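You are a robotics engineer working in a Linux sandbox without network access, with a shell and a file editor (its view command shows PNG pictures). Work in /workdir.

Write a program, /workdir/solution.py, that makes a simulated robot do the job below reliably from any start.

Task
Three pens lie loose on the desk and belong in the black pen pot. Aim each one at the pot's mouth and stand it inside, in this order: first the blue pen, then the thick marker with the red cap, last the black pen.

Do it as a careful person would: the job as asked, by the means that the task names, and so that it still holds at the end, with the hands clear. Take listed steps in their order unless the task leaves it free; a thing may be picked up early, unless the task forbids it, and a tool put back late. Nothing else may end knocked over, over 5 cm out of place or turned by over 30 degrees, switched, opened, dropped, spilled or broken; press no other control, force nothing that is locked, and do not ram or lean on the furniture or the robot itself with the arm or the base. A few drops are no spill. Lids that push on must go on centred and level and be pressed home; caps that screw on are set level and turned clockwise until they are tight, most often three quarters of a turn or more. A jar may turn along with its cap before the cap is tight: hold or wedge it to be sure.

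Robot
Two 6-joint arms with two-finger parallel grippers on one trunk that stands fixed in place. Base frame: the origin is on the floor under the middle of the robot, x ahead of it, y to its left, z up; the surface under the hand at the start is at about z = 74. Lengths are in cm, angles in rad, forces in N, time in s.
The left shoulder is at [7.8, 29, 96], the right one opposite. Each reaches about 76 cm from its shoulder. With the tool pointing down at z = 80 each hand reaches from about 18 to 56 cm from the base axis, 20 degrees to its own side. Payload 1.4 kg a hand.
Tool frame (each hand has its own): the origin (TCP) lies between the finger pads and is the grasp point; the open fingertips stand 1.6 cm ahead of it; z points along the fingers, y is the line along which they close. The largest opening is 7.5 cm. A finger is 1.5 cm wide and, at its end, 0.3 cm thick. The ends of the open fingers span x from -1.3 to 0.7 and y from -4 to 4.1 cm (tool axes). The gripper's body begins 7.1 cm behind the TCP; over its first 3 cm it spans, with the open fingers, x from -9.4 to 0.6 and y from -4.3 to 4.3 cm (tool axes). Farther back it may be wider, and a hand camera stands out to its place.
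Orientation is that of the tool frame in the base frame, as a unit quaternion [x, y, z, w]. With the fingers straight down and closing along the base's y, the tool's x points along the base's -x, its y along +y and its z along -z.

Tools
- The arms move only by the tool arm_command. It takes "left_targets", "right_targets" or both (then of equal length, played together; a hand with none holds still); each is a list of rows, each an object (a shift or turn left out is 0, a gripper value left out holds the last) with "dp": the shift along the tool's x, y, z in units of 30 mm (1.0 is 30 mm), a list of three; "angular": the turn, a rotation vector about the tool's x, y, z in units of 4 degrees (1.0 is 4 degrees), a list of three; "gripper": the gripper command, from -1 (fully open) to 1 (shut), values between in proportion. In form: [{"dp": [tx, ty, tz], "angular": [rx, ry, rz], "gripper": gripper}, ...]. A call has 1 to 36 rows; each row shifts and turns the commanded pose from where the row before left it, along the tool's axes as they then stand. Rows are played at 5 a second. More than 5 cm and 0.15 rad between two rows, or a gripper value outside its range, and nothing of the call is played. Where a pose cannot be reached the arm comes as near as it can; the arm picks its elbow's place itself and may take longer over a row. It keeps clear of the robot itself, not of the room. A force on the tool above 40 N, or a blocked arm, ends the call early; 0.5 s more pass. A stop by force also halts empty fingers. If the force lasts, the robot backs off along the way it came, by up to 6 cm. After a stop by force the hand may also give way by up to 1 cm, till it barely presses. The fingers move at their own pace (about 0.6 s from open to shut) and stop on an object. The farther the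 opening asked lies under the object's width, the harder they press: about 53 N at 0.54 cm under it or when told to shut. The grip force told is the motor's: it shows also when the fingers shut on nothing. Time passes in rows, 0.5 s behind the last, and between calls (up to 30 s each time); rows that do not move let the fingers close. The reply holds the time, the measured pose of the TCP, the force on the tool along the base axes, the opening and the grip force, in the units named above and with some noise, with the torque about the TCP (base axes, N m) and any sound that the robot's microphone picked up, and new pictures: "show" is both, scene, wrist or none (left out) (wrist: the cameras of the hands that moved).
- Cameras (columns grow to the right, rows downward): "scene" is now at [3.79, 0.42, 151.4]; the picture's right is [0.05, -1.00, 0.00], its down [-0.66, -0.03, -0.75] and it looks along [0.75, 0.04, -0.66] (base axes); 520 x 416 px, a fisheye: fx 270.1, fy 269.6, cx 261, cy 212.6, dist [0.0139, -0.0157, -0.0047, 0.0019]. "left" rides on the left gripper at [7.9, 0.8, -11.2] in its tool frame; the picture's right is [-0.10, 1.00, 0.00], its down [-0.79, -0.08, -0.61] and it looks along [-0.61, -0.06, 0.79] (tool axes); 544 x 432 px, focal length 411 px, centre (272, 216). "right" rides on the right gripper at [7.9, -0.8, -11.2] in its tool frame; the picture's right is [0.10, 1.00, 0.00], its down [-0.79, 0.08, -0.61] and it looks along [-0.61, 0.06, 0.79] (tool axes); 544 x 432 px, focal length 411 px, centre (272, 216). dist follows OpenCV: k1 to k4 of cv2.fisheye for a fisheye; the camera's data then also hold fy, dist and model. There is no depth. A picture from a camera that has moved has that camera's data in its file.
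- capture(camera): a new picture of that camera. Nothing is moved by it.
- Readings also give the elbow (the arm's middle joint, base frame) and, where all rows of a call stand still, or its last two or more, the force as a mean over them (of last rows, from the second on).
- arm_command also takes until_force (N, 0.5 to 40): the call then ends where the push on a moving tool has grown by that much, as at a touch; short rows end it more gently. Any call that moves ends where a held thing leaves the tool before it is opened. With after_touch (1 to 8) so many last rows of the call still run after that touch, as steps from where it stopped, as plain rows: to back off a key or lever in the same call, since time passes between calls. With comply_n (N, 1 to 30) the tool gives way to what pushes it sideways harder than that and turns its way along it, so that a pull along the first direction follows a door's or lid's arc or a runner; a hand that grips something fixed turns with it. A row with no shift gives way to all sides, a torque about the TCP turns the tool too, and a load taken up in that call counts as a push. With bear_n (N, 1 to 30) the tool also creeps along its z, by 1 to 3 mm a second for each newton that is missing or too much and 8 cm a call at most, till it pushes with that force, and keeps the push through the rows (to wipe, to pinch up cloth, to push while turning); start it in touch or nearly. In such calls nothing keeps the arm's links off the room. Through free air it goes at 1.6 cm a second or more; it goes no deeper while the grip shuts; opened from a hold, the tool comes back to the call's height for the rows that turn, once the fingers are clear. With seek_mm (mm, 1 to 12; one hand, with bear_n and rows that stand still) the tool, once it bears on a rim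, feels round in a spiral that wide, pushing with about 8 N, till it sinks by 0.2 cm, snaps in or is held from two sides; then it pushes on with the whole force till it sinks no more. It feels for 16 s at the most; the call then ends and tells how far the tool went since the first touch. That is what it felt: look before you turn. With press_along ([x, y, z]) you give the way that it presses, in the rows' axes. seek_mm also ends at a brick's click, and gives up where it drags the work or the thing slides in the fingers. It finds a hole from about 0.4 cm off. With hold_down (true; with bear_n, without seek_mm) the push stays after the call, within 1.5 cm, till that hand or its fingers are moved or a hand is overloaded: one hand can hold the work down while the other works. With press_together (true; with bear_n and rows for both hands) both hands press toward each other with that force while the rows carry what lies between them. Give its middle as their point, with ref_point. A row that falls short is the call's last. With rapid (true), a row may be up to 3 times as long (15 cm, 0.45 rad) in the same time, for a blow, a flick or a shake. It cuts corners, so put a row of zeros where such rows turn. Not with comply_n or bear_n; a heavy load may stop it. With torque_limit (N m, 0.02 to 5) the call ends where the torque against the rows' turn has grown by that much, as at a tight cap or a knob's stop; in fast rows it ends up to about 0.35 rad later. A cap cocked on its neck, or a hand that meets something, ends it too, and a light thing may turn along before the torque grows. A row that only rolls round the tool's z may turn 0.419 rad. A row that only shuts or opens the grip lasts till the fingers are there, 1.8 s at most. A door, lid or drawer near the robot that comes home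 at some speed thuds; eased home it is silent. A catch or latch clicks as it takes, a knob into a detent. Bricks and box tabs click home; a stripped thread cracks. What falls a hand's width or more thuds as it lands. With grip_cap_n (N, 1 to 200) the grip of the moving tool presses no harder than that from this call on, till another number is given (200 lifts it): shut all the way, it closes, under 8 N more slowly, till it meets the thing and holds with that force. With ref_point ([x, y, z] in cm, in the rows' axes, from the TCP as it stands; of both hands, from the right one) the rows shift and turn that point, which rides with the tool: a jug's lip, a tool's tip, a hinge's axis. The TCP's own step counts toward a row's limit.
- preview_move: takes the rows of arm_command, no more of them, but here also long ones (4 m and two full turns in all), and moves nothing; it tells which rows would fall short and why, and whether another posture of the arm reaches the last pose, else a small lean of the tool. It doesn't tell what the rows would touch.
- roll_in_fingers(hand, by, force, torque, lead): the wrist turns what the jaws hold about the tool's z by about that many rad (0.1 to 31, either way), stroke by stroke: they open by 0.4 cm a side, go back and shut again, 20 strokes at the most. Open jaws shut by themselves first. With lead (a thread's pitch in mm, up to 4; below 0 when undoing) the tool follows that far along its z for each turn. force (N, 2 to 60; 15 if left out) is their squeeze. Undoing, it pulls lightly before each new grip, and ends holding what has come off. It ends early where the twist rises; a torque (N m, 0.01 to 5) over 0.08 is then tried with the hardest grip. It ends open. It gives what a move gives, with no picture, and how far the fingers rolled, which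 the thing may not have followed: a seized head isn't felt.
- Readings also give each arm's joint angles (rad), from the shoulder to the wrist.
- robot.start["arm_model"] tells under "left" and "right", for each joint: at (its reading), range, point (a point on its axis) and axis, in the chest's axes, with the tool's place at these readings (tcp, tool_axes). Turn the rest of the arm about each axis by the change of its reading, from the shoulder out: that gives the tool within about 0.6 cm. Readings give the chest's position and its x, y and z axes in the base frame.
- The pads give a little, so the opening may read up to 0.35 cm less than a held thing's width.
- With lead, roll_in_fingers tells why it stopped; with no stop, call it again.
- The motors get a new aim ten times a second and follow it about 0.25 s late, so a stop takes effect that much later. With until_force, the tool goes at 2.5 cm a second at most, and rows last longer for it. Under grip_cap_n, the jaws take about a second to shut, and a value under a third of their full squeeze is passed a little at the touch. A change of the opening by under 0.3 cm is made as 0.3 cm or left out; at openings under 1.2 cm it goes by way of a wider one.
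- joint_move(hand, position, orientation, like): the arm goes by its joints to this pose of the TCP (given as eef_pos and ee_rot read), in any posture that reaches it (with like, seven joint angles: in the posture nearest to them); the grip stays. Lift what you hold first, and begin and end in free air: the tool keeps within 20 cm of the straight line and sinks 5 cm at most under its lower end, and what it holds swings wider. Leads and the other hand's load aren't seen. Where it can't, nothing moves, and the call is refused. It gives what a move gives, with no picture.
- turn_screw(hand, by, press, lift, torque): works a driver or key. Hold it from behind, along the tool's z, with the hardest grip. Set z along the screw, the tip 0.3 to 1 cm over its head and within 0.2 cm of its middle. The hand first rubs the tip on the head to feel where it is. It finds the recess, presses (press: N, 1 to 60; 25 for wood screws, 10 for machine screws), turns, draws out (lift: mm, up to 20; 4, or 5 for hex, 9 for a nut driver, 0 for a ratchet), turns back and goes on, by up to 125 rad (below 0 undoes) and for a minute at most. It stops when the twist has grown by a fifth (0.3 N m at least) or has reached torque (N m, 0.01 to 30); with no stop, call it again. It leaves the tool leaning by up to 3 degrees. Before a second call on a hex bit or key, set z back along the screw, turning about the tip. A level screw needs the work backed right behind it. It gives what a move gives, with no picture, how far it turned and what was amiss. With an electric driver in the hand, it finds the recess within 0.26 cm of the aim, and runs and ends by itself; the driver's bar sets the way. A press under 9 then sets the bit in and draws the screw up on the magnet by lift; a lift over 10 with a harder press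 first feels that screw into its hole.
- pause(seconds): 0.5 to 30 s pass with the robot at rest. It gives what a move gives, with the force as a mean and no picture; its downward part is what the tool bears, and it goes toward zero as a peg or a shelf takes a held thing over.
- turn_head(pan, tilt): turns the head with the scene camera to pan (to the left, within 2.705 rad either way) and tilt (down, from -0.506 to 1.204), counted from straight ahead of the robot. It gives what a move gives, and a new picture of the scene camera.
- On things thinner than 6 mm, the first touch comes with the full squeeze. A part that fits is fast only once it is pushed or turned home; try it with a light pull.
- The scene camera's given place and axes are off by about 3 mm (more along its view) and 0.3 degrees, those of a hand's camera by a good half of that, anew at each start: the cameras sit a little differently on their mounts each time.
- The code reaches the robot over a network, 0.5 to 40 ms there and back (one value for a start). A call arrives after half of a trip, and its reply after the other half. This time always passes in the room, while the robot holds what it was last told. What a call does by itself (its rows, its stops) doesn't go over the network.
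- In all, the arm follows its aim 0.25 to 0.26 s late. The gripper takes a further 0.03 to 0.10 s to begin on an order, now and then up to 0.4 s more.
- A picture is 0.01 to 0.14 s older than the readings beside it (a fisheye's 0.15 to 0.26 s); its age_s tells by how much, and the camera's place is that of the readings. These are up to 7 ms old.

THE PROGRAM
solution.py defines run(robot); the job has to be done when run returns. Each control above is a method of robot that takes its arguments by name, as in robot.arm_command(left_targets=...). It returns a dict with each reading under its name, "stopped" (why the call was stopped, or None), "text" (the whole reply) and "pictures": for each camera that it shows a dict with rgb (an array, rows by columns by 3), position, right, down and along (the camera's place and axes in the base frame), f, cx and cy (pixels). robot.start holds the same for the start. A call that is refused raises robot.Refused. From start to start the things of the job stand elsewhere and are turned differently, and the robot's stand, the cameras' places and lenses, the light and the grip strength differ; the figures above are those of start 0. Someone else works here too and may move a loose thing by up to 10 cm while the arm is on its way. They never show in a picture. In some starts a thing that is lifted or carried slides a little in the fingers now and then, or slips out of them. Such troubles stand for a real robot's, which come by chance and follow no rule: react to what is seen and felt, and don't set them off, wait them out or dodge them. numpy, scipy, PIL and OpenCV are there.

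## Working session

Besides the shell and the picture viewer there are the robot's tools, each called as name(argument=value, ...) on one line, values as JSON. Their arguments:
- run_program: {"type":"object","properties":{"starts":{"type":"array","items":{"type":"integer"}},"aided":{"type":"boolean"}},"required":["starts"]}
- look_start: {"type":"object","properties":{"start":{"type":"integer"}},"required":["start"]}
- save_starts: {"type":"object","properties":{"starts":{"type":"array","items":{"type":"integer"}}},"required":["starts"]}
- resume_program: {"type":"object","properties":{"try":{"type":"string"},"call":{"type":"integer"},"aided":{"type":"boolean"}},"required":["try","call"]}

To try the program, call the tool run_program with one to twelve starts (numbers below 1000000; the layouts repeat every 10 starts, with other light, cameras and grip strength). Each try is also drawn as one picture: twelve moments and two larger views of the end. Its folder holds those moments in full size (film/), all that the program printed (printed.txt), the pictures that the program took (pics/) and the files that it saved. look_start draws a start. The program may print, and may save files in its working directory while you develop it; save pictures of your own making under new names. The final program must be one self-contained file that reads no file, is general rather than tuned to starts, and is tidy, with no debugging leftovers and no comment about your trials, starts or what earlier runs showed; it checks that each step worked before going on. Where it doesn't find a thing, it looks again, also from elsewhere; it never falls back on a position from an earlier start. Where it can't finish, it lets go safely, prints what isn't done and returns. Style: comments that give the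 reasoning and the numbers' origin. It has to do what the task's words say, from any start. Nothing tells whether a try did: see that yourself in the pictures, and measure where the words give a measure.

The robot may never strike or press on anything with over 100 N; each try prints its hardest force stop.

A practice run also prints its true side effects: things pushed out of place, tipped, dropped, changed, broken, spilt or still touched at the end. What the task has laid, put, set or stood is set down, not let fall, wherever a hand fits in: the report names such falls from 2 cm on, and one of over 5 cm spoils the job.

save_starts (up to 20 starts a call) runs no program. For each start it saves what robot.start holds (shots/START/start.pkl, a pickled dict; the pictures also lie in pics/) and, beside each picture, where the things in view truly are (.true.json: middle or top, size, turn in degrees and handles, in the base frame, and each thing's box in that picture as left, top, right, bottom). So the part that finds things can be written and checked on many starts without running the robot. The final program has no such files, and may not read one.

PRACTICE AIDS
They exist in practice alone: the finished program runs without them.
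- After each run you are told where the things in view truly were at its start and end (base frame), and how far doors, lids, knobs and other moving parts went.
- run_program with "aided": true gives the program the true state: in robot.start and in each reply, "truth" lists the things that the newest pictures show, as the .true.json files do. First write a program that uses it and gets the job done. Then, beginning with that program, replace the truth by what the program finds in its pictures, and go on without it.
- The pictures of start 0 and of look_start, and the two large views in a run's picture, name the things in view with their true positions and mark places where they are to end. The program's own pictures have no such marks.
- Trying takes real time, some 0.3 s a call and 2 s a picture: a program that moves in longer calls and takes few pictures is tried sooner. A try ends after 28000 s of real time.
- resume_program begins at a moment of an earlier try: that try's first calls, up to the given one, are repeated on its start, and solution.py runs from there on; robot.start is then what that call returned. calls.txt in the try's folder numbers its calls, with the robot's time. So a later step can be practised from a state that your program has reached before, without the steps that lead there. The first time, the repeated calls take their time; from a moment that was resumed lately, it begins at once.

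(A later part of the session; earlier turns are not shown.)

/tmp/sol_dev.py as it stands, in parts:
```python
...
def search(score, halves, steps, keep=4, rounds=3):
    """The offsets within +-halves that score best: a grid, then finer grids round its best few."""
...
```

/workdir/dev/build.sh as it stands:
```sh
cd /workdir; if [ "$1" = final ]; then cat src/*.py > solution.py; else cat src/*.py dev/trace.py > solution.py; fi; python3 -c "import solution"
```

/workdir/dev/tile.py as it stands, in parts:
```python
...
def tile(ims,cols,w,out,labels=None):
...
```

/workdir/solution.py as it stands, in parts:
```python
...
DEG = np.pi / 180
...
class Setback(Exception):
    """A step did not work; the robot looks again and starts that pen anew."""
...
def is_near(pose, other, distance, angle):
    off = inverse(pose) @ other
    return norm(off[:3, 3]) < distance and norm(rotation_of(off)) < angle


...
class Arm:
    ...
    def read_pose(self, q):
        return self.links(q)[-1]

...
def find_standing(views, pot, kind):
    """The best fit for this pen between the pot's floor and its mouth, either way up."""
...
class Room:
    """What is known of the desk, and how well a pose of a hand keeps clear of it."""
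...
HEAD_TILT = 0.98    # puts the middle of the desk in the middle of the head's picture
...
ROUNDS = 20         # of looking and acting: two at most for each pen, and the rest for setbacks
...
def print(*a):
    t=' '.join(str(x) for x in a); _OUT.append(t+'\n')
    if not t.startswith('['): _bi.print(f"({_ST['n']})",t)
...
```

```bash
cd /workdir; python3 - <<'E'
import sys; sys.path.insert(0,'dev'); from ed import sub
sub('A','''        reached = self.read_pose(self.joints)
        # Sag and a light touch hold the tool back by 1.5 cm at most; twice that means that the call was cut short.
        if self.reply["stopped"] or not is_near(reached, self.aim, 3.0, 10 * DEG):
            self.aim = reached
            raise Setback(f"the {self.name} arm stopped ({self.reply['stopped'] or 'short of its aim'})")
''','''        reached, stopped = self.read_pose(self.joints), self.reply["stopped"]
        # Sag and a light touch hold the tool back by 1.5 cm at most; twice that means that it is hindered.
        if stopped or aim is not None and not is_near(reached, aim, 3.0, 10 * DEG):
            if stopped or "out of reach" in self.reply["text"]:     # the robot then goes on from where it is
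                self.aim = reached
            raise Setback(f"the {self.name} arm did not finish a move ({stopped or 'it fell short of its aim'})")
''')
E
sh dev/build.sh final; awk 'length>120{print FILENAME": "FNR": "length}' solution.py; python3 - <<'E'
import ast,re,collections
s=open('/workdir/solution.py').read(); t=ast.parse(s)
names=collections.Counter(re.findall(r'[A-Za-z_]\w*',re.sub(r'#.*','',s)))
for n in ast.walk(t):
    if isinstance(n,(ast.FunctionDef,ast.ClassDef)) and names[n.name]<2: print('unused',n.name)
    if isinstance(n,ast.Name) and isinstance(n.ctx,ast.Store) and names[n.id]<2: print('unused var',n.id)
    if isinstance(n,ast.FunctionDef):
        st={x.id for x in ast.walk(n) if isinstance(x,ast.Name) and isinstance(x.ctx,ast.Store)}|{a.arg for a in n.args.args}
        ld={x.id for x in ast.walk(n) if isinstance(x,ast.Name) and isinstance(x.ctx,ast.Load)}
        if st-ld-{'_'}: print(n.name,st-ld-{'_'})
E
```

```text
lift_out {'self'}
```

```bash
cd /workdir; python3 - <<'E'
import glob,re,collections
S=collections.defaultdict(list)
for f in glob.glob('runs/01[1-5]_*/trace.txt'):
    last=None
    for l in open(f):
        m=re.search(r'lower_in .*<(\w+) .*True',l)
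        if m: last=m[1]
        m=re.search(r'find_standing +-> <(\w+) .*? s(\S+)>',l)
        if m: S[m[1],m[1]==last].append(float(m[2]))
for k,v in sorted(S.items()): print(k,len(v),sorted(v)[:10])
E
cat dev/e22.py
```

```text
('black', True) 42 [0.2, 0.22, 0.26, 0.26, 0.26, 0.27, 0.27, 0.27, 0.28, 0.28]
('blue', False) 86 [0.22, 0.24, 0.24, 0.24, 0.24, 0.26, 0.26, 0.27, 0.27, 0.28]
('blue', True) 39 [0.43, 0.47, 0.48, 0.49, 0.5, 0.51, 0.52, 0.52, 0.52, 0.53]
('marke', False) 44 [0.3, 0.32, 0.33, 0.36, 0.38, 0.39, 0.4, 0.41, 0.44, 0.44]
('marke', True) 40 [0.33, 0.36, 0.43, 0.43, 0.44, 0.46, 0.48, 0.49, 0.51, 0.51]
# overlays of find_standing after each insertion:  e22.py RUNPREFIX [start:call ...]
from lib import *
import re
from multiprocessing import Pool
def one(run):
    L=load(run); seen=set(); out=[]
    for line in open(f'runs/{run}/trace.txt'):
        m=re.match(r'\[(\d+) t\d+\] find_standing',line)
        if not m or m[1] in seen: continue
        seen.add(m[1]); n=int(m[1])
        if sys.argv[2:] and f'{run[9:]}:{n}' not in sys.argv[2:]: continue
        j=next(j for j in range(n+1,len(L)) if L[j][3]); pot=L[j][3]['pot']
        views=[View(L[n][2]['pictures']['scene'])]
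        for name in('right','left'):
            i=next(i for i in range(n,0,-1) if name in (L[i][2].get('pictures') or {}))
            a=arm_at(L,i,name); a.error=L[j][3]['err'][name]; views.append(a.view())
        t0=time.time(); pens=[find_standing(views,pot,ORDER[p[0]]) for p in L[j][3]['standing']]; dt=time.time()-t0
        T=L[n][2].get('truth'); txt=f'{run[9:]}:{n} '; errs=[]
        for p in pens:
            e=0
            if T:
                tp=[t for t in T if t['name']=='pen pot'][0]; off=np.r_[(tp['centre']-pot)[:2],0]
                C=[t for t in T if t['name']==('marker pen' if p.kind is MARKER else 'pen')]
                if p.kind is not MARKER and len(C)==2: C=[C[p.kind is BLACK]]
                e=min(norm((t['centre']-off-p.centre)[:2]) for t in C) if C else 0
            errs.append((p.kind.name[:5],len(pens),e,p.score))
            txt+=f"{p.kind.name[:5]} s{p.score:.2f} e{e:.1f}{'!' if e>0.6 else ' '} "
        ims=[]
        for v in views:
            c=v.project(pot+7*UP); h=int(10/v.pixel_size(pot)[0]); k=300/(2*h)
            x0,y0=int(c[0])-h,int(c[1])-h
            im=cv2.warpAffine(np.ascontiguousarray(v.picture['rgb'][...,::-1]),np.array([[k,0,-x0*k],[0,k,-y0*k]]),(300,300),flags=cv2.INTER_CUBIC)
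            im=(255*(im/255)**0.7).astype(np.uint8)
            for p in pens:
                for uv in (v.project(p.points(5))-[x0,y0])*k: cv2.circle(im,tuple(int(round(u)) for u in uv),2,{'blue ':(255,255,0),'marke':(0,255,255),'black':(0,255,0)}[p.kind.name[:5]],-1)
            ims.append((im,f'{run[9:]} {n}'))
        out.append((txt+f'{dt:.1f}s',ims,errs))
    return out
if __name__=='__main__':
    R=sum(Pool(2).map(one,[r[5:] for r in sorted(glob.glob(f'runs/{sys.argv[1]}_*'))]),[])
    for r in R: print(r[0])
    E=sum([r[2] for r in R],[])
    for k in('blue ','marke','black'):
        for n in(1,2,3):
            X=np.array([e[2:] for e in E if e[:2]==(k,n)])
            if len(X): print(k,n,len(X),'bad',(X[:,0]>0.6).sum(),'median err %.2f'%np.median(X[:,0]),'scores',np.percentile(X[:,1],[0,50]))
    if sys.argv[2:]:
        I=sum([r[1] for r in R],[]); tile([i[0] for i in I],6,300,'/workdir/dev/t.png',[i[1] for i in I])
```

```bash
cd /workdir; python3 - <<'E'
import sys; sys.path.insert(0,'dev'); from ed import sub
sub('J','''    def lift_out(self, arm):''','''    @staticmethod
    def lift_out(arm):''')
sub('J','''POT_FOUND = 0.36    # anywhere on the desk
POT_SIGHTED = 0.32  # by a hand, near where the head sees it
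POT_STILL = 0.25    # where it stood a moment ago; this lets a hand hide half of it
HELD_FOUND = 0.2    # what find_held gives a pen that is wholly hidden; less means that it isn't there
POTTED_FOUND = 0.2  # the mesh and the other pens hide most of a pen in the pot
''','''POT_FOUND = 0.36        # anywhere on the desk
POT_SIGHTED = 0.32      # by a hand, near where the head sees it
POT_STILL = 0.25        # where it stood a moment ago; this lets a hand hide half of it
HELD_FOUND = 0.2        # what find_held gives a pen that is wholly hidden; less means that it isn't there
POTTED_FOUND = 0.15     # a third of a pen stands out of the pot, and the other pens may hide half of that
''')
sub('J','''            room.standing[kind] = find_standing(views, room.pot, kind)

''','''            room.standing[kind] = find_standing(views, room.pot, kind)
        if room.standing[held.kind].score < POTTED_FOUND:
            del room.standing[held.kind]
            raise Setback(f"the {held.kind.name} is not to be seen in the pot")

''')
sub('J','''        """Find the pot and the loose pens with the head, with the hands elsewhere if need be."""
        room = self.room
        for ahead in (26.0, 21.0, 31.0):
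''','''        """Find the pot and the loose pens with the head; if need be, turned aside and with the hands elsewhere."""
        room = self.room
        for pan, ahead in ((0.0, 26.0), (0.4, 21.0), (-0.4, 31.0)):
            if pan != self.pan:
                self.robot.turn_head(pan=pan, tilt=HEAD_TILT)
                self.pan = pan
''')
sub('J','''        self.robot.turn_head(pan=0.0, tilt=HEAD_TILT)
        for _ in range(ROUNDS):''','''        for _ in range(ROUNDS):''')
sub('J','''        self.room = Room()
''','''        self.room = Room()
        self.pan = None         # where the head was last turned
''')
E
sh dev/build.sh final; awk 'length>120{print FILENAME": "FNR": "length}' solution.py; wc solution.py; grep -n -i -E "open\(|pickle|trace|debug|start [0-9]|trial" solution.py
```

```text
 1377  9357 69593 solution.py
424:    trials = np.stack(grid(*map(span, halves, steps)), -1)
428:        best = trials[np.argsort(-score(trials))[:keep]]
429:        trials = np.unique((best[:, None] + around * steps).reshape(-1, len(steps)).round(6), axis=0)
430:    scores = score(trials)
431:    return trials[np.argmax(scores)], scores.max()
```

run_program(starts=[120,121,122,123,124,125,126,127,128,129,131,134])

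```text
start 120: the program ran to its end; ended at 365 s after 266 calls; force stops 0; side effects: none; picture: runs/016_start120/film.png
truly, at the start (base frame, cm): pen middle [50.5, -5.5, 74.5], turned -90.0 degrees; pen pot middle [54.0, 5.0, 78.9], turned -90.0 degrees; marker pen middle [60.6, -7.2, 74.9], turned 99.0 degrees; pen middle [51.1, 16.4, 74.5], turned -15.0 degrees
truly, at the end (base frame, cm): pen middle [55.4, 7.0, 81.1], turned 54.0 degrees; pen pot middle [54.3, 5.2, 78.9], turned -90.0 degrees; marker pen middle [56.1, 5.4, 81.1], turned 25.0 degrees; pen middle [54.0, 5.8, 80.3], turned 80.0 degrees; keyboard middle [56.5, -40.0, 75.3], turned -88.0 degrees
All three pens stand in the pot.

start 121: the program ran to its end; ended at 400 s after 286 calls; force stops 0; side effects: none; picture: runs/016_start121/film.png
truly, at the start (base frame, cm): pen middle [54.8, -12.4, 74.5], turned -108.0 degrees; pen pot middle [63.1, -1.5, 78.9], turned 92.0 degrees; marker pen middle [66.1, -10.2, 74.9], turned -13.0 degrees; pen middle [58.0, 14.8, 74.5], turned 177.0 degrees
truly, at the end (base frame, cm): pen middle [63.2, -2.5, 80.2], turned 140.0 degrees; pen pot middle [63.3, -1.6, 78.9], turned 93.0 degrees; marker pen middle [62.5, 0.2, 81.1], turned 36.0 degrees; pen middle [62.7, -1.4, 80.3], turned 15.0 degrees
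All three pens stand in the pot.

start 122: the program ran to its end; ended at 327 s after 225 calls; force stops 0; side effects: none; picture: runs/016_start122/film.png
truly, at the start (base frame, cm): pen middle [47.5, -9.6, 74.5], turned 157.0 degrees; pen pot middle [54.0, 0.0, 78.9], turned -90.0 degrees; marker pen middle [58.5, -13.5, 74.9], turned -90.0 degrees; pen middle [50.5, 13.5, 74.5], turned -90.0 degrees; keyboard middle [56.5, -45.0, 75.3], turned -88.0 degrees
truly, at the end (base frame, cm): pen middle [55.0, -0.4, 80.3], turned -146.0 degrees; pen pot middle [54.2, 0.1, 78.9], turned -90.0 degrees; marker pen middle [52.6, -1.4, 81.1], turned -92.0 degrees; pen middle [53.3, 0.8, 80.4], turned 27.0 degrees; keyboard middle [56.5, -45.0, 75.3], turned -88.0 degrees
Looking again: the blue pen is no longer where it was seen.
All three pens stand in the pot.

start 123: the program ran to its end; ended at 359 s after 250 calls; force stops 0; side effects: none; picture: runs/016_start123/film.png
truly, at the start (base frame, cm): pen middle [50.5, -15.5, 74.5], turned -90.0 degrees; pen pot middle [54.0, -5.0, 78.9], turned -90.0 degrees; marker pen middle [59.6, -14.7, 74.9], turned -148.0 degrees; pen middle [48.1, 9.3, 74.5], turned 69.0 degrees; keyboard middle [56.5, -50.0, 75.3], turned -88.0 degrees
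truly, at the end (base frame, cm): pen middle [55.8, -3.3, 81.0], turned 66.0 degrees; pen pot middle [54.6, -5.0, 78.9], turned -89.0 degrees; marker pen middle [55.0, -6.7, 80.9], turned -33.0 degrees; pen middle [55.2, -5.2, 80.3], turned -24.0 degrees; keyboard middle [56.5, -50.0, 75.3], turned -88.0 degrees
Looking again: the blue pen is no longer where it was seen.
All three pens stand in the pot.

start 124: the program ran to its end; ended at 380 s after 261 calls; force stops 0; side effects: none; picture: runs/016_start124/film.png
truly, at the start (base frame, cm): pen middle [55.5, -10.5, 74.5], turned -90.0 degrees; pen pot middle [59.0, 0.0, 78.9], turned -90.0 degrees; marker pen middle [65.2, -11.6, 74.9], turned -16.0 degrees; pen middle [56.3, 12.6, 74.5], turned -19.0 degrees
truly, at the end (base frame, cm): pen middle [60.5, 1.9, 81.1], turned 63.0 degrees; pen pot middle [59.3, 0.2, 78.9], turned -90.0 degrees; marker pen middle [57.6, 0.5, 81.2], turned -88.0 degrees; pen middle [58.7, -1.0, 80.5], turned 176.0 degrees; keyboard middle [61.5, -45.0, 75.3], turned -88.0 degrees
All three pens stand in the pot.

start 125: the program ran to its end; ended at 373 s after 254 calls; force stops 0; side effects: none; picture: runs/016_start125/film.png
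truly, at the start (base frame, cm): pen middle [42.4, -1.2, 74.5], turned 90.0 degrees; pen pot middle [49.8, 5.3, 78.9], turned 169.0 degrees; marker pen middle [52.7, -3.5, 74.9], turned 11.0 degrees; pen middle [49.1, 20.0, 74.5], turned -176.0 degrees; keyboard middle [51.5, -40.0, 75.3], turned -88.0 degrees; sponge middle [63.8, -16.0, 75.6]; black headphones middle [73.4, -30.0, 78.3], turned -90.0 degrees; snack bar middle [76.5, -17.2, 75.0], turned -6.0 degrees; mug middle [65.0, 12.0, 78.7], turned 110.0 degrees
truly, at the end (base frame, cm): pen middle [50.6, 6.1, 80.2], turned -92.0 degrees; pen pot middle [50.4, 5.5, 78.9], turned 171.0 degrees; marker pen middle [48.7, 5.5, 81.1], turned 118.0 degrees; pen middle [51.7, 6.0, 80.4], turned -89.0 degrees; keyboard middle [51.5, -40.0, 75.3], turned -88.0 degrees
Looking again: the marker with the red cap is no longer where it was seen.
All three pens stand in the pot.

start 126: the program ran to its end; ended at 377 s after 265 calls; force stops 0; side effects: none; picture: runs/016_start126/film.png
truly, at the start (base frame, cm): pen middle [48.2, -10.3, 74.5], turned -39.0 degrees; pen pot middle [54.0, 0.0, 78.9], turned -90.0 degrees; marker pen middle [59.6, -13.7, 74.9], turned 88.0 degrees; pen middle [48.2, 12.9, 74.5], turned -175.0 degrees
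truly, at the end (base frame, cm): pen middle [55.6, 2.1, 81.1], turned -134.0 degrees; pen pot middle [54.6, 0.3, 78.9], turned -90.0 degrees; marker pen middle [53.4, -1.1, 81.2], turned 143.0 degrees; pen middle [52.9, 0.4, 80.6], turned -115.0 degrees; keyboard middle [56.5, -45.0, 75.3], turned -88.0 degrees
All three pens stand in the pot.

start 127: the program ran to its end; ended at 335 s after 224 calls; force stops 0; side effects: none; picture: runs/016_start127/film.png
truly, at the start (base frame, cm): pen middle [45.5, -10.5, 74.5], turned -90.0 degrees; pen pot middle [49.0, 0.0, 78.9], turned -90.0 degrees; marker pen middle [55.1, -10.9, 74.9], turned 14.0 degrees; pen middle [43.5, 14.5, 74.5], turned -80.0 degrees; mug middle [65.0, 7.0, 78.7], turned 110.0 degrees; sponge middle [63.8, -21.0, 75.6]
truly, at the end (base frame, cm): pen middle [50.8, 1.8, 81.1], turned 51.0 degrees; pen pot middle [49.7, -0.2, 78.9], turned -89.0 degrees; marker pen middle [49.5, 0.3, 80.5], turned -62.0 degrees; pen middle [49.5, -1.7, 80.4], turned 149.0 degrees; keyboard middle [51.5, -45.0, 75.3], turned -88.0 degrees
All three pens stand in the pot.

start 128: the program ran to its end; ended at 349 s after 234 calls; force stops 0; side effects: none; picture: runs/016_start128/film.png
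truly, at the start (base frame, cm): pen middle [50.5, -15.5, 74.5], turned -90.0 degrees; pen pot middle [54.0, -5.0, 78.9], turned -90.0 degrees; marker pen middle [58.3, -17.5, 74.9], turned -104.0 degrees; pen middle [47.6, 7.5, 74.5], turned -56.0 degrees
truly, at the end (base frame, cm): pen middle [54.4, -3.6, 80.3], turned 46.0 degrees; pen pot middle [54.5, -4.7, 78.9], turned -90.0 degrees; marker pen middle [55.1, -6.3, 81.2], turned -66.0 degrees; pen middle [54.1, -5.0, 80.4], turned -162.0 degrees; keyboard middle [56.5, -50.0, 75.3], turned -88.0 degrees
Looking again: the blue pen is no longer where it was seen.
All three pens stand in the pot.

start 129: the program ran to its end; ended at 349 s after 233 calls; force stops 0; side effects: none; picture: runs/016_start129/film.png
truly, at the start (base frame, cm): pen middle [49.5, -10.6, 74.5], turned -38.0 degrees; pen pot middle [54.0, 0.0, 78.9], turned -90.0 degrees; marker pen middle [58.5, -13.5, 74.9], turned -90.0 degrees; pen middle [47.9, 12.7, 74.5], turned -92.0 degrees; keyboard middle [56.5, -45.0, 75.3], turned -88.0 degrees
truly, at the end (base frame, cm): pen middle [54.9, 0.6, 80.2], turned -113.0 degrees; pen pot middle [54.3, 0.2, 78.9], turned -90.0 degrees; marker pen middle [53.9, 1.7, 81.0], turned 60.0 degrees; pen middle [56.8, 1.1, 81.2], turned -82.0 degrees; keyboard middle [56.5, -45.0, 75.3], turned -88.0 degrees
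All three pens stand in the pot.

start 131: the program ran to its end; ended at 522 s after 352 calls; force stops 0; side effects: none; picture: runs/016_start131/film.png
truly, at the start (base frame, cm): pen middle [54.8, -12.4, 74.5], turned -108.0 degrees; pen pot middle [63.1, -1.5, 78.9], turned 92.0 degrees; marker pen middle [66.1, -10.2, 74.9], turned -13.0 degrees; pen middle [58.0, 14.8, 74.5], turned 177.0 degrees
truly, at the end (base frame, cm): pen middle [63.4, -2.0, 80.2], turned 113.0 degrees; pen pot middle [63.2, -1.5, 78.9], turned 93.0 degrees; marker pen middle [61.8, -3.4, 81.1], turned 55.0 degrees; pen middle [62.4, -0.4, 80.5], turned -169.0 degrees
Looking again: the left arm did not finish a move (stopped in row 5 (left hand): the held thing left the tool; the commanded pose is now the measured one).
Looking again: the right arm did not finish a move (stopped in row 7 (right hand): the held thing left the tool; the commanded pose is now the measured one).
Looking again: the right arm did not finish a move (stopped in row 6 (right hand): the held thing left the tool; the commanded pose is now the measured one).
All three pens stand in the pot.

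start 134: the program ran to its end; ended at 395 s after 277 calls; force stops 0; side effects: none; picture: runs/016_start134/film.png
truly, at the start (base frame, cm): pen middle [55.5, -10.5, 74.5], turned -90.0 degrees; pen pot middle [59.0, 0.0, 78.9], turned -90.0 degrees; marker pen middle [65.2, -11.6, 74.9], turned -16.0 degrees; pen middle [56.3, 12.6, 74.5], turned -19.0 degrees
truly, at the end (base frame, cm): pen middle [59.8, 0.7, 80.2], turned 38.0 degrees; pen pot middle [59.4, 0.2, 78.9], turned -89.0 degrees; marker pen middle [60.1, -0.9, 81.1], turned 63.0 degrees; pen middle [58.0, 0.4, 80.4], turned 61.0 degrees
Looking again: the blue pen is no longer where it was seen.
All three pens stand in the pot.
```

```bash
cd /workdir; cp solution.py dev/final_v1.py; cat > dev/ends.py <<'E'
import sys,glob,cv2,numpy as np
sys.path.insert(0,'/workdir/dev'); from tile import tile
ims=[];names=[]
for d in sorted(glob.glob(f'/workdir/runs/{sys.argv[1]}_*')):
    f=sorted(glob.glob(d+'/pics/*_right.png'))[-1]; im=cv2.imread(f)[30:290,150:410]
    ims.append((255*(im/255)**0.7).astype(np.uint8)); names.append(d.split('_')[-1])
tile(ims,4,330,'/workdir/dev/t.png',names)
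E
python3 dev/ends.py 016
```

```text
(no output)
```

View /workdir/dev/t.png

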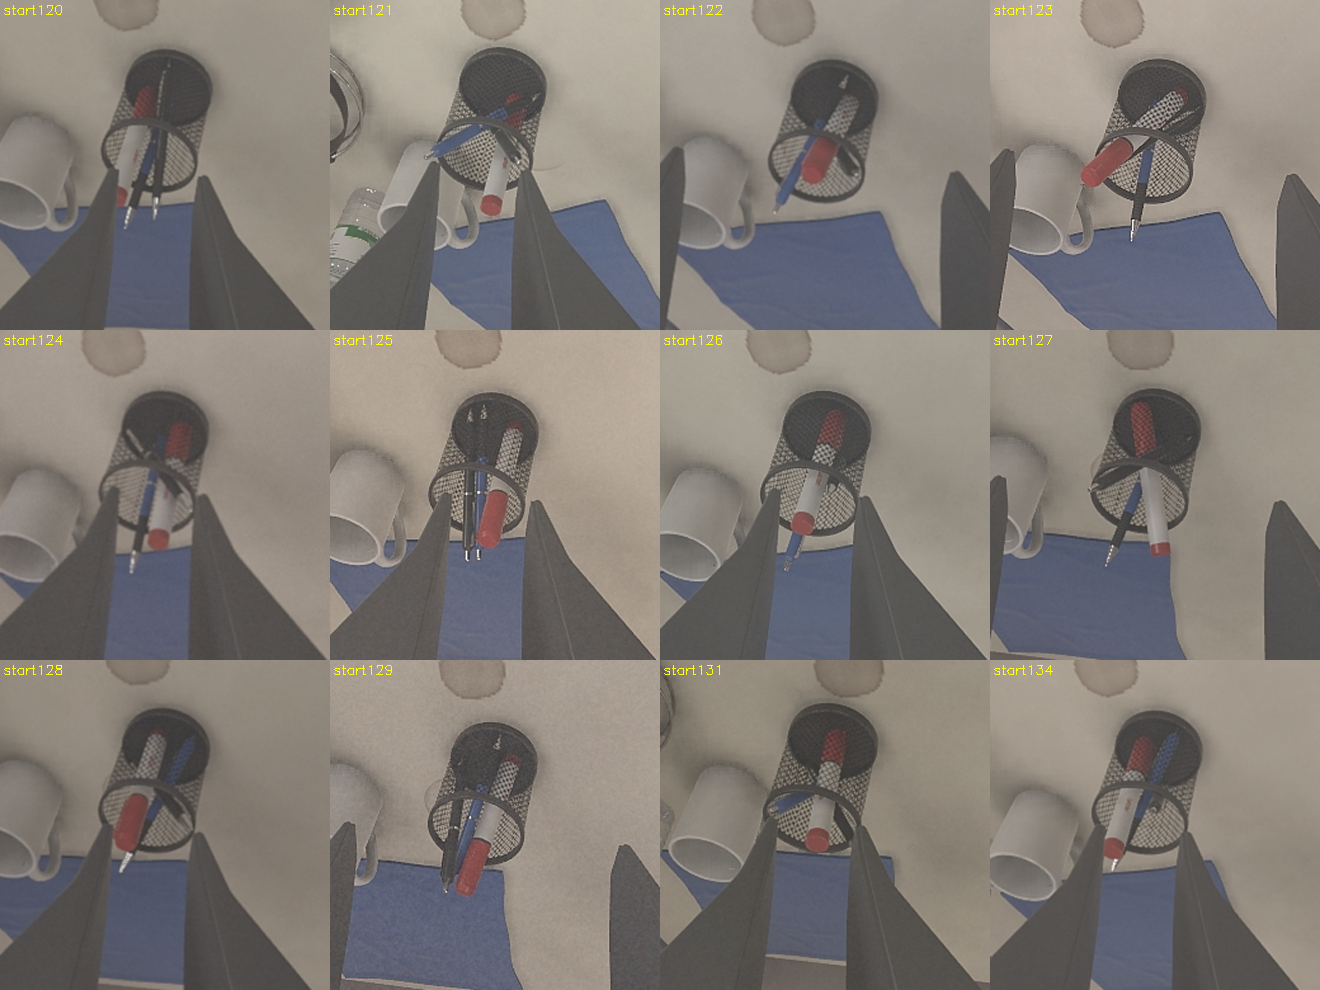

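View /workdir/runs/016_start131/film.png

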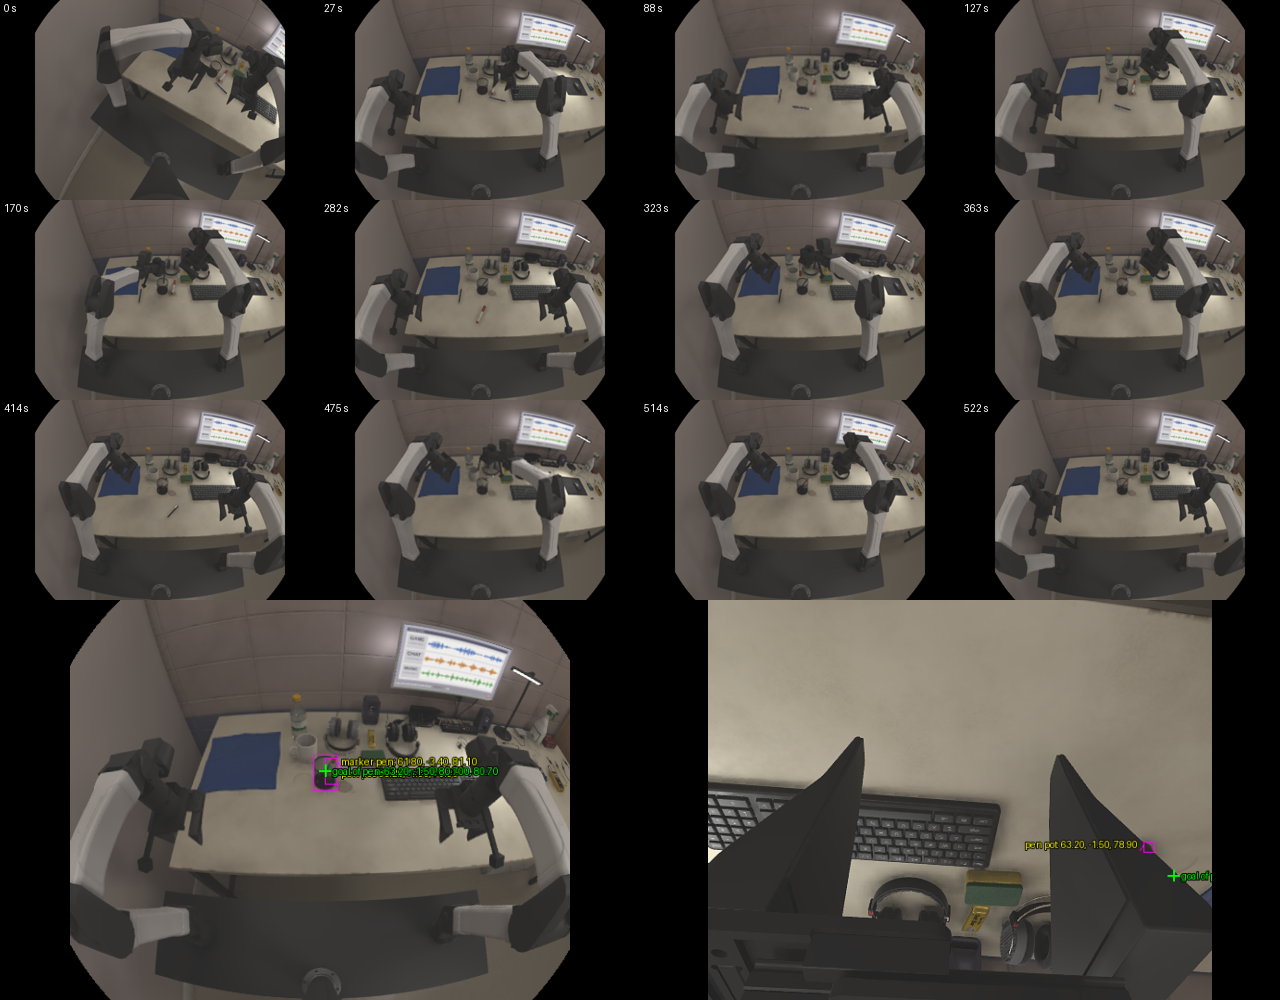

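run_program(starts=[2040,3151,4262,5373,6484,7595,8606,9717,10828,11939,12041,13155])

```text
start 2040: the program ran to its end; ended at 400 s after 272 calls; force stops 0; side effects: none; picture: runs/017_start2040/film.png
truly, at the start (base frame, cm): pen middle [50.5, -5.5, 74.5], turned -90.0 degrees; pen pot middle [54.0, 5.0, 78.9], turned -90.0 degrees; marker pen middle [60.6, -7.2, 74.9], turned 99.0 degrees; pen middle [51.1, 16.4, 74.5], turned -15.0 degrees
truly, at the end (base frame, cm): pen middle [54.7, 5.6, 80.3], turned 61.0 degrees; pen pot middle [54.2, 5.1, 78.9], turned -90.0 degrees; marker pen middle [53.6, 6.9, 80.8], turned -122.0 degrees; pen middle [55.5, 5.1, 80.4], turned -114.0 degrees; keyboard middle [56.5, -40.0, 75.3], turned -88.0 degrees
Looking again: the marker with the red cap is no longer where it was seen.
All three pens stand in the pot.

start 3151: the program ran to its end; ended at 492 s after 347 calls; force stops 0; side effects: none; picture: runs/017_start3151/film.png
truly, at the start (base frame, cm): pen middle [54.8, -12.4, 74.5], turned -108.0 degrees; pen pot middle [63.1, -1.5, 78.9], turned 92.0 degrees; marker pen middle [66.1, -10.2, 74.9], turned -13.0 degrees; pen middle [58.0, 14.8, 74.5], turned 177.0 degrees
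truly, at the end (base frame, cm): pen middle [64.0, -0.6, 80.3], turned 108.0 degrees; pen pot middle [63.3, -1.4, 78.9], turned 93.0 degrees; marker pen middle [62.3, -3.4, 81.2], turned 78.0 degrees; pen middle [62.6, -1.6, 80.3], turned -133.0 degrees
Looking again: the blue pen is no longer where it was seen.
Looking again: the right arm did not finish a move (stopped in row 4 (right hand): the held thing left the tool; the commanded pose is now the measured one).
All three pens stand in the pot.

start 4262: the program ran to its end; ended at 354 s after 243 calls; force stops 0; side effects: none; picture: runs/017_start4262/film.png
truly, at the start (base frame, cm): pen middle [47.5, -9.6, 74.5], turned 157.0 degrees; pen pot middle [54.0, 0.0, 78.9], turned -90.0 degrees; marker pen middle [58.5, -13.5, 74.9], turned -90.0 degrees; pen middle [50.5, 13.5, 74.5], turned -90.0 degrees; keyboard middle [56.5, -45.0, 75.3], turned -88.0 degrees
truly, at the end (base frame, cm): pen middle [54.8, -0.6, 80.2], turned 142.0 degrees; pen pot middle [54.4, -0.2, 78.9], turned -91.0 degrees; marker pen middle [52.9, -0.9, 81.1], turned 36.0 degrees; pen middle [55.6, 0.5, 80.3], turned 144.0 degrees; keyboard middle [56.5, -45.0, 75.3], turned -88.0 degrees
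All three pens stand in the pot.

start 5373: the program ran to its end; ended at 371 s after 252 calls; force stops 0; side effects: none; picture: runs/017_start5373/film.png
truly, at the start (base frame, cm): pen middle [50.5, -15.5, 74.5], turned -90.0 degrees; pen pot middle [54.0, -5.0, 78.9], turned -90.0 degrees; marker pen middle [59.6, -14.7, 74.9], turned -148.0 degrees; pen middle [48.1, 9.3, 74.5], turned 69.0 degrees; keyboard middle [56.5, -50.0, 75.3], turned -88.0 degrees
truly, at the end (base frame, cm): pen middle [56.2, -3.7, 81.1], turned 21.0 degrees; pen pot middle [54.2, -5.0, 78.9], turned -90.0 degrees; marker pen middle [54.0, -4.3, 80.5], turned -62.0 degrees; pen middle [54.0, -6.6, 80.5], turned -27.0 degrees; keyboard middle [56.5, -50.0, 75.3], turned -88.0 degrees
Looking again: the right arm did not finish a move (it fell short of its aim).
Looking again: the marker with the red cap is no longer where it was seen.
All three pens stand in the pot.

start 6484: the program ran to its end; ended at 380 s after 257 calls; force stops 0; side effects: none; picture: runs/017_start6484/film.png
truly, at the start (base frame, cm): pen middle [55.5, -10.5, 74.5], turned -90.0 degrees; pen pot middle [59.0, 0.0, 78.9], turned -90.0 degrees; marker pen middle [65.2, -11.6, 74.9], turned -16.0 degrees; pen middle [56.3, 12.6, 74.5], turned -19.0 degrees
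truly, at the end (base frame, cm): pen middle [60.6, 2.1, 81.2], turned 55.0 degrees; pen pot middle [59.5, 0.2, 78.9], turned -89.0 degrees; marker pen middle [59.7, -1.4, 81.1], turned 55.0 degrees; pen middle [59.1, -0.2, 80.3], turned 20.0 degrees
All three pens stand in the pot.

start 7595: the program ran to its end; ended at 442 s after 299 calls; force stops 0; side effects: none; picture: runs/017_start7595/film.png
truly, at the start (base frame, cm): pen middle [42.4, -1.2, 74.5], turned 90.0 degrees; pen pot middle [49.8, 5.3, 78.9], turned 169.0 degrees; marker pen middle [52.7, -3.5, 74.9], turned 11.0 degrees; pen middle [49.1, 20.0, 74.5], turned -176.0 degrees; keyboard middle [51.5, -40.0, 75.3], turned -88.0 degrees; sponge middle [63.8, -16.0, 75.6]; black headphones middle [73.4, -30.0, 78.3], turned -90.0 degrees; snack bar middle [76.5, -17.2, 75.0], turned -6.0 degrees; mug middle [65.0, 12.0, 78.7], turned 110.0 degrees
truly, at the end (base frame, cm): pen middle [49.8, 5.9, 80.2], turned -80.0 degrees; pen pot middle [50.0, 5.4, 78.9], turned 169.0 degrees; marker pen middle [48.5, 5.6, 81.1], turned -78.0 degrees; pen middle [51.0, 6.0, 80.3], turned -86.0 degrees; keyboard middle [51.5, -40.0, 75.3], turned -88.0 degrees
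Looking again: the right arm did not finish a move (stopped in row 7 (right hand): the held thing left the tool; the commanded pose is now the measured one).
All three pens stand in the pot.

start 8606: the program ran to its end; ended at 368 s after 251 calls; force stops 0; side effects: none; picture: runs/017_start8606/film.png
truly, at the start (base frame, cm): pen middle [48.2, -10.3, 74.5], turned -39.0 degrees; pen pot middle [54.0, 0.0, 78.9], turned -90.0 degrees; marker pen middle [59.6, -13.7, 74.9], turned 88.0 degrees; pen middle [48.2, 12.9, 74.5], turned -175.0 degrees; keyboard middle [56.5, -45.0, 75.3], turned -88.0 degrees
truly, at the end (base frame, cm): pen middle [55.1, 0.9, 80.2], turned -118.0 degrees; pen pot middle [54.8, 0.4, 78.9], turned -89.0 degrees; marker pen middle [53.9, 2.1, 80.8], turned -124.0 degrees; pen middle [56.7, 1.3, 81.0], turned -112.0 degrees; keyboard middle [56.5, -45.0, 75.3], turned -88.0 degrees
All three pens stand in the pot.

start 9717: the program ran to its end; ended at 338 s after 219 calls; force stops 0; side effects: none; picture: runs/017_start9717/film.png
truly, at the start (base frame, cm): pen middle [45.5, -10.5, 74.5], turned -90.0 degrees; pen pot middle [49.0, 0.0, 78.9], turned -90.0 degrees; marker pen middle [55.1, -10.9, 74.9], turned 14.0 degrees; pen middle [43.5, 14.5, 74.5], turned -80.0 degrees; sponge middle [63.8, -21.0, 75.6]
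truly, at the end (base frame, cm): pen middle [51.6, 1.3, 81.2], turned 19.0 degrees; pen pot middle [49.6, 0.0, 78.9], turned -89.0 degrees; marker pen middle [49.6, 0.7, 80.5], turned -58.0 degrees; pen middle [49.4, -1.2, 80.3], turned 139.0 degrees; keyboard middle [51.5, -45.0, 75.3], turned -88.0 degrees
All three pens stand in the pot.

start 10828: the program ran to its end; ended at 376 s after 248 calls; force stops 0; side effects: none; picture: runs/017_start10828/film.png
truly, at the start (base frame, cm): pen middle [50.5, -15.5, 74.5], turned -90.0 degrees; pen pot middle [54.0, -5.0, 78.9], turned -90.0 degrees; marker pen middle [58.3, -17.5, 74.9], turned -104.0 degrees; pen middle [47.6, 7.5, 74.5], turned -56.0 degrees
truly, at the end (base frame, cm): pen middle [56.6, -3.9, 81.1], turned 12.0 degrees; pen pot middle [54.6, -4.8, 78.9], turned -91.0 degrees; marker pen middle [55.2, -5.8, 81.1], turned 43.0 degrees; pen middle [54.6, -3.9, 80.3], turned -150.0 degrees; keyboard middle [56.5, -50.0, 75.3], turned -88.0 degrees
Looking again: the right arm did not finish a move (stopped in row 7 (right hand): the held thing left the tool; the commanded pose is now the measured one).
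All three pens stand in the pot.

start 11939: the program ran to its end; ended at 354 s after 233 calls; force stops 0; side effects: none; picture: runs/017_start11939/film.png
truly, at the start (base frame, cm): pen middle [49.5, -10.6, 74.5], turned -38.0 degrees; pen pot middle [54.0, 0.0, 78.9], turned -90.0 degrees; marker pen middle [58.5, -13.5, 74.9], turned -90.0 degrees; pen middle [47.9, 12.7, 74.5], turned -92.0 degrees
truly, at the end (base frame, cm): pen middle [54.5, 1.0, 80.3], turned 51.0 degrees; pen pot middle [54.4, 0.2, 78.9], turned -90.0 degrees; marker pen middle [56.2, 0.6, 81.0], turned 64.0 degrees; pen middle [53.5, 1.2, 81.4], turned 152.0 degrees; keyboard middle [56.5, -45.0, 75.3], turned -88.0 degrees
Looking again: the blue pen is no longer where it was seen.
All three pens stand in the pot.

start 12041: the program ran to its end; ended at 477 s after 326 calls; force stops 0; side effects: none; picture: runs/017_start12041/film.png
truly, at the start (base frame, cm): pen middle [54.8, -12.4, 74.5], turned -107.0 degrees; pen pot middle [63.1, -1.5, 78.9], turned 92.0 degrees; marker pen middle [66.1, -10.2, 74.9], turned -13.0 degrees; pen middle [58.0, 14.8, 74.5], turned 177.0 degrees
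truly, at the end (base frame, cm): pen middle [63.5, 0.8, 81.1], turned 102.0 degrees; pen pot middle [63.4, -1.3, 78.9], turned 93.0 degrees; marker pen middle [61.8, -1.3, 81.1], turned 63.0 degrees; pen middle [64.5, -0.7, 80.4], turned 88.0 degrees
Looking again: the blue pen is no longer where it was seen.
All three pens stand in the pot.

start 13155: the program ran to its end; ended at 413 s after 284 calls; force stops 0; side effects: none; picture: runs/017_start13155/film.png
truly, at the start (base frame, cm): pen middle [42.4, -1.2, 74.5], turned 90.0 degrees; pen pot middle [49.8, 5.3, 78.9], turned 169.0 degrees; marker pen middle [52.7, -3.5, 74.9], turned 11.0 degrees; pen middle [49.1, 20.0, 74.5], turned -176.0 degrees
truly, at the end (base frame, cm): pen middle [50.3, 3.3, 81.1], turned 86.0 degrees; pen pot middle [50.6, 5.4, 78.9], turned 167.0 degrees; marker pen middle [51.8, 4.5, 80.9], turned -58.0 degrees; pen middle [50.7, 6.0, 80.3], turned -157.0 degrees; keyboard middle [51.5, -40.0, 75.3], turned -88.0 degrees
Looking again: the marker with the red cap is no longer where it was seen.
All three pens stand in the pot.
```

run_program(starts=[520340,631451,742562,853673,964784,175895,286906,397017,408128,519239,620344,731457])

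```text
start 520340: the program ran to its end; ended at 377 s after 260 calls; force stops 0; side effects: none; picture: runs/018_start520340/film.png
truly, at the start (base frame, cm): pen middle [50.5, -5.5, 74.5], turned -90.0 degrees; pen pot middle [54.0, 5.0, 78.9], turned -90.0 degrees; marker pen middle [60.6, -7.2, 74.9], turned 99.0 degrees; pen middle [51.1, 16.4, 74.5], turned -15.0 degrees
truly, at the end (base frame, cm): pen middle [55.0, 4.6, 80.2], turned 125.0 degrees; pen pot middle [54.7, 5.2, 78.9], turned -90.0 degrees; marker pen middle [56.0, 6.7, 81.1], turned 28.0 degrees; pen middle [53.7, 6.1, 80.5], turned 73.0 degrees; keyboard middle [56.5, -40.0, 75.3], turned -88.0 degrees
Looking again: the blue pen is no longer where it was seen.
All three pens stand in the pot.

start 631451: the program ran to its end; ended at 396 s after 284 calls; force stops 0; side effects: none; picture: runs/018_start631451/film.png
truly, at the start (base frame, cm): pen middle [54.8, -12.4, 74.5], turned -108.0 degrees; pen pot middle [63.1, -1.5, 78.9], turned 92.0 degrees; marker pen middle [66.1, -10.2, 74.9], turned -13.0 degrees; pen middle [58.0, 14.8, 74.5], turned 177.0 degrees
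truly, at the end (base frame, cm): pen middle [64.6, -3.4, 81.2], turned 129.0 degrees; pen pot middle [63.3, -1.5, 78.9], turned 92.0 degrees; marker pen middle [62.1, -0.7, 81.2], turned 2.0 degrees; pen middle [63.8, -1.4, 80.2], turned -150.0 degrees
All three pens stand in the pot.

start 742562: the program ran to its end; ended at 398 s after 275 calls; force stops 0; side effects: none; picture: runs/018_start742562/film.png
truly, at the start (base frame, cm): pen middle [47.5, -9.6, 74.5], turned 157.0 degrees; pen pot middle [54.0, 0.0, 78.9], turned -90.0 degrees; marker pen middle [58.5, -13.5, 74.9], turned -90.0 degrees; pen middle [50.5, 13.5, 74.5], turned -90.0 degrees; keyboard middle [56.5, -45.0, 75.3], turned -88.0 degrees
truly, at the end (base frame, cm): pen middle [55.5, 2.1, 81.1], turned -129.0 degrees; pen pot middle [54.4, 0.2, 78.9], turned -90.0 degrees; marker pen middle [54.7, -1.6, 81.1], turned 50.0 degrees; pen middle [55.0, 0.0, 80.2], turned 164.0 degrees; keyboard middle [56.5, -45.0, 75.3], turned -88.0 degrees
Looking again: the left arm did not finish a move (stopped in row 7 (left hand): the held thing left the tool; the commanded pose is now the measured one).
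All three pens stand in the pot.

start 853673: the program ran to its end; ended at 338 s after 230 calls; force stops 0; side effects: none; picture: runs/018_start853673/film.png
truly, at the start (base frame, cm): pen middle [50.5, -15.5, 74.5], turned -90.0 degrees; pen pot middle [54.0, -5.0, 78.9], turned -90.0 degrees; marker pen middle [59.6, -14.7, 74.9], turned -148.0 degrees; pen middle [48.1, 9.3, 74.5], turned 69.0 degrees; keyboard middle [56.5, -50.0, 75.3], turned -88.0 degrees
truly, at the end (base frame, cm): pen middle [55.4, -3.7, 80.4], turned 2.0 degrees; pen pot middle [54.7, -5.0, 78.9], turned -90.0 degrees; marker pen middle [54.1, -4.7, 80.5], turned 116.0 degrees; pen middle [55.4, -4.8, 80.9], turned 140.0 degrees; keyboard middle [56.5, -50.0, 75.3], turned -88.0 degrees
Looking again: the marker with the red cap is no longer where it was seen.
All three pens stand in the pot.

start 964784: the program ran to its end; ended at 490 s after 327 calls; force stops 0; side effects: none; picture: runs/018_start964784/film.png
truly, at the start (base frame, cm): pen middle [55.5, -10.5, 74.5], turned -90.0 degrees; pen pot middle [59.0, 0.0, 78.9], turned -90.0 degrees; marker pen middle [65.2, -11.6, 74.9], turned -16.0 degrees; pen middle [56.3, 12.6, 74.5], turned -19.0 degrees
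truly, at the end (base frame, cm): pen middle [61.0, 1.5, 81.2], turned 53.0 degrees; pen pot middle [59.3, 0.1, 78.9], turned -90.0 degrees; marker pen middle [59.8, -0.2, 80.6], turned 180.0 degrees; pen middle [58.1, 0.5, 80.4], turned 50.0 degrees
Looking again: the marker with the red cap is no longer where it was seen.
Looking again: the right arm did not finish a move (stopped in row 6 (right hand): the held thing left the tool; the commanded pose is now the measured one).
Looking again: the right arm did not finish a move (stopped in row 7 (right hand): the held thing left the tool; the commanded pose is now the measured one).
Looking again: the right arm did not finish a move (stopped in row 7 (right hand): the held thing left the tool; the commanded pose is now the measured one).
All three pens stand in the pot.

start 175895: the program ran to its end; ended at 346 s after 240 calls; force stops 0; side effects: none; picture: runs/018_start175895/film.png
truly, at the start (base frame, cm): pen middle [42.4, -1.2, 74.5], turned 89.0 degrees; pen pot middle [49.8, 5.3, 78.9], turned 169.0 degrees; marker pen middle [52.7, -3.5, 74.9], turned 11.0 degrees; pen middle [49.1, 20.0, 74.5], turned -177.0 degrees
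truly, at the end (base frame, cm): pen middle [51.6, 7.1, 81.1], turned -136.0 degrees; pen pot middle [50.3, 5.4, 78.9], turned 169.0 degrees; marker pen middle [50.0, 5.8, 80.5], turned 131.0 degrees; pen middle [50.1, 4.2, 81.5], turned 54.0 degrees; keyboard middle [51.5, -40.0, 75.3], turned -88.0 degrees
All three pens stand in the pot.

start 286906: the program ran to its end; ended at 384 s after 264 calls; force stops 0; side effects: none; picture: runs/018_start286906/film.png
truly, at the start (base frame, cm): pen middle [48.2, -10.3, 74.5], turned -39.0 degrees; pen pot middle [54.0, 0.0, 78.9], turned -90.0 degrees; marker pen middle [59.6, -13.7, 74.9], turned 88.0 degrees; pen middle [48.2, 12.9, 74.5], turned -175.0 degrees
truly, at the end (base frame, cm): pen middle [55.1, -0.5, 80.3], turned -167.0 degrees; pen pot middle [54.4, 0.2, 78.9], turned -90.0 degrees; marker pen middle [54.2, 1.2, 81.1], turned 67.0 degrees; pen middle [52.1, -0.7, 81.2], turned 49.0 degrees; keyboard middle [56.5, -45.0, 75.3], turned -88.0 degrees
Looking again: the blue pen is no longer where it was seen.
All three pens stand in the pot.

start 397017: the program ran to its end; ended at 327 s after 222 calls; force stops 0; side effects: none; picture: runs/018_start397017/film.png
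truly, at the start (base frame, cm): pen middle [45.5, -10.5, 74.5], turned -90.0 degrees; pen pot middle [49.0, 0.0, 78.9], turned -90.0 degrees; marker pen middle [55.1, -10.9, 74.9], turned 14.0 degrees; pen middle [43.5, 14.5, 74.5], turned -80.0 degrees; sponge middle [63.8, -21.0, 75.6]; mug middle [65.0, 7.0, 78.7], turned 110.0 degrees
truly, at the end (base frame, cm): pen middle [50.9, 1.5, 80.9], turned 71.0 degrees; pen pot middle [49.7, 0.0, 78.9], turned -89.0 degrees; marker pen middle [49.9, -0.7, 80.5], turned 128.0 degrees; pen middle [49.3, -2.4, 81.2], turned 130.0 degrees; keyboard middle [51.5, -45.0, 75.3], turned -88.0 degrees
All three pens stand in the pot.

start 408128: the program ran to its end; ended at 332 s after 233 calls; force stops 0; side effects: none; picture: runs/018_start408128/film.png
truly, at the start (base frame, cm): pen middle [50.5, -15.5, 74.5], turned -90.0 degrees; pen pot middle [54.0, -5.0, 78.9], turned -90.0 degrees; marker pen middle [58.3, -17.5, 74.9], turned -104.0 degrees; pen middle [47.6, 7.5, 74.5], turned -56.0 degrees
truly, at the end (base frame, cm): pen middle [54.6, -2.5, 81.3], turned 99.0 degrees; pen pot middle [54.3, -4.9, 78.9], turned -90.0 degrees; marker pen middle [55.0, -4.5, 80.6], turned 70.0 degrees; pen middle [53.8, -3.3, 81.3], turned 48.0 degrees; keyboard middle [56.5, -50.0, 75.3], turned -88.0 degrees
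All three pens stand in the pot.

start 519239: the program ran to its end; ended at 329 s after 230 calls; force stops 0; side effects: none; picture: runs/018_start519239/film.png
truly, at the start (base frame, cm): pen middle [49.5, -10.6, 74.5], turned -38.0 degrees; pen pot middle [54.0, 0.0, 78.9], turned -90.0 degrees; marker pen middle [58.5, -13.5, 74.9], turned -90.0 degrees; pen middle [47.9, 12.7, 74.5], turned -92.0 degrees
truly, at the end (base frame, cm): pen middle [54.8, 2.5, 81.1], turned -111.0 degrees; pen pot middle [54.8, 0.3, 78.9], turned -90.0 degrees; marker pen middle [56.0, 1.3, 80.9], turned 64.0 degrees; pen middle [54.9, -0.5, 80.3], turned 146.0 degrees; keyboard middle [56.5, -45.0, 75.3], turned -88.0 degrees
All three pens stand in the pot.

start 620344: the program ran to its end; ended at 374 s after 266 calls; force stops 0; side effects: none; picture: runs/018_start620344/film.png
truly, at the start (base frame, cm): pen middle [55.5, -10.5, 74.5], turned -90.0 degrees; pen pot middle [59.0, 0.0, 78.9], turned -90.0 degrees; marker pen middle [65.2, -11.6, 74.9], turned -16.0 degrees; pen middle [56.3, 12.6, 74.5], turned -19.0 degrees
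truly, at the end (base frame, cm): pen middle [60.5, 2.0, 81.1], turned 64.0 degrees; pen pot middle [59.5, 0.2, 78.9], turned -89.0 degrees; marker pen middle [58.0, 0.8, 81.1], turned 29.0 degrees; pen middle [60.6, 0.3, 80.4], turned -115.0 degrees
All three pens stand in the pot.

start 731457: the program ran to its end; ended at 334 s after 227 calls; force stops 0; side effects: none; picture: runs/018_start731457/film.png
truly, at the start (base frame, cm): pen middle [45.5, -10.5, 74.5], turned -90.0 degrees; pen pot middle [49.0, 0.0, 78.9], turned -90.0 degrees; marker pen middle [55.1, -10.9, 74.9], turned 14.0 degrees; pen middle [43.5, 14.5, 74.5], turned -80.0 degrees; keyboard middle [51.5, -45.0, 75.3], turned -88.0 degrees; mug middle [65.0, 7.0, 78.7], turned 110.0 degrees
truly, at the end (base frame, cm): pen middle [50.8, 1.9, 81.2], turned 57.0 degrees; pen pot middle [49.6, -0.1, 78.9], turned -88.0 degrees; marker pen middle [49.5, 0.5, 80.5], turned -57.0 degrees; pen middle [50.0, -1.6, 80.4], turned 169.0 degrees; keyboard middle [51.5, -45.0, 75.3], turned -88.0 degrees
All three pens stand in the pot.
```

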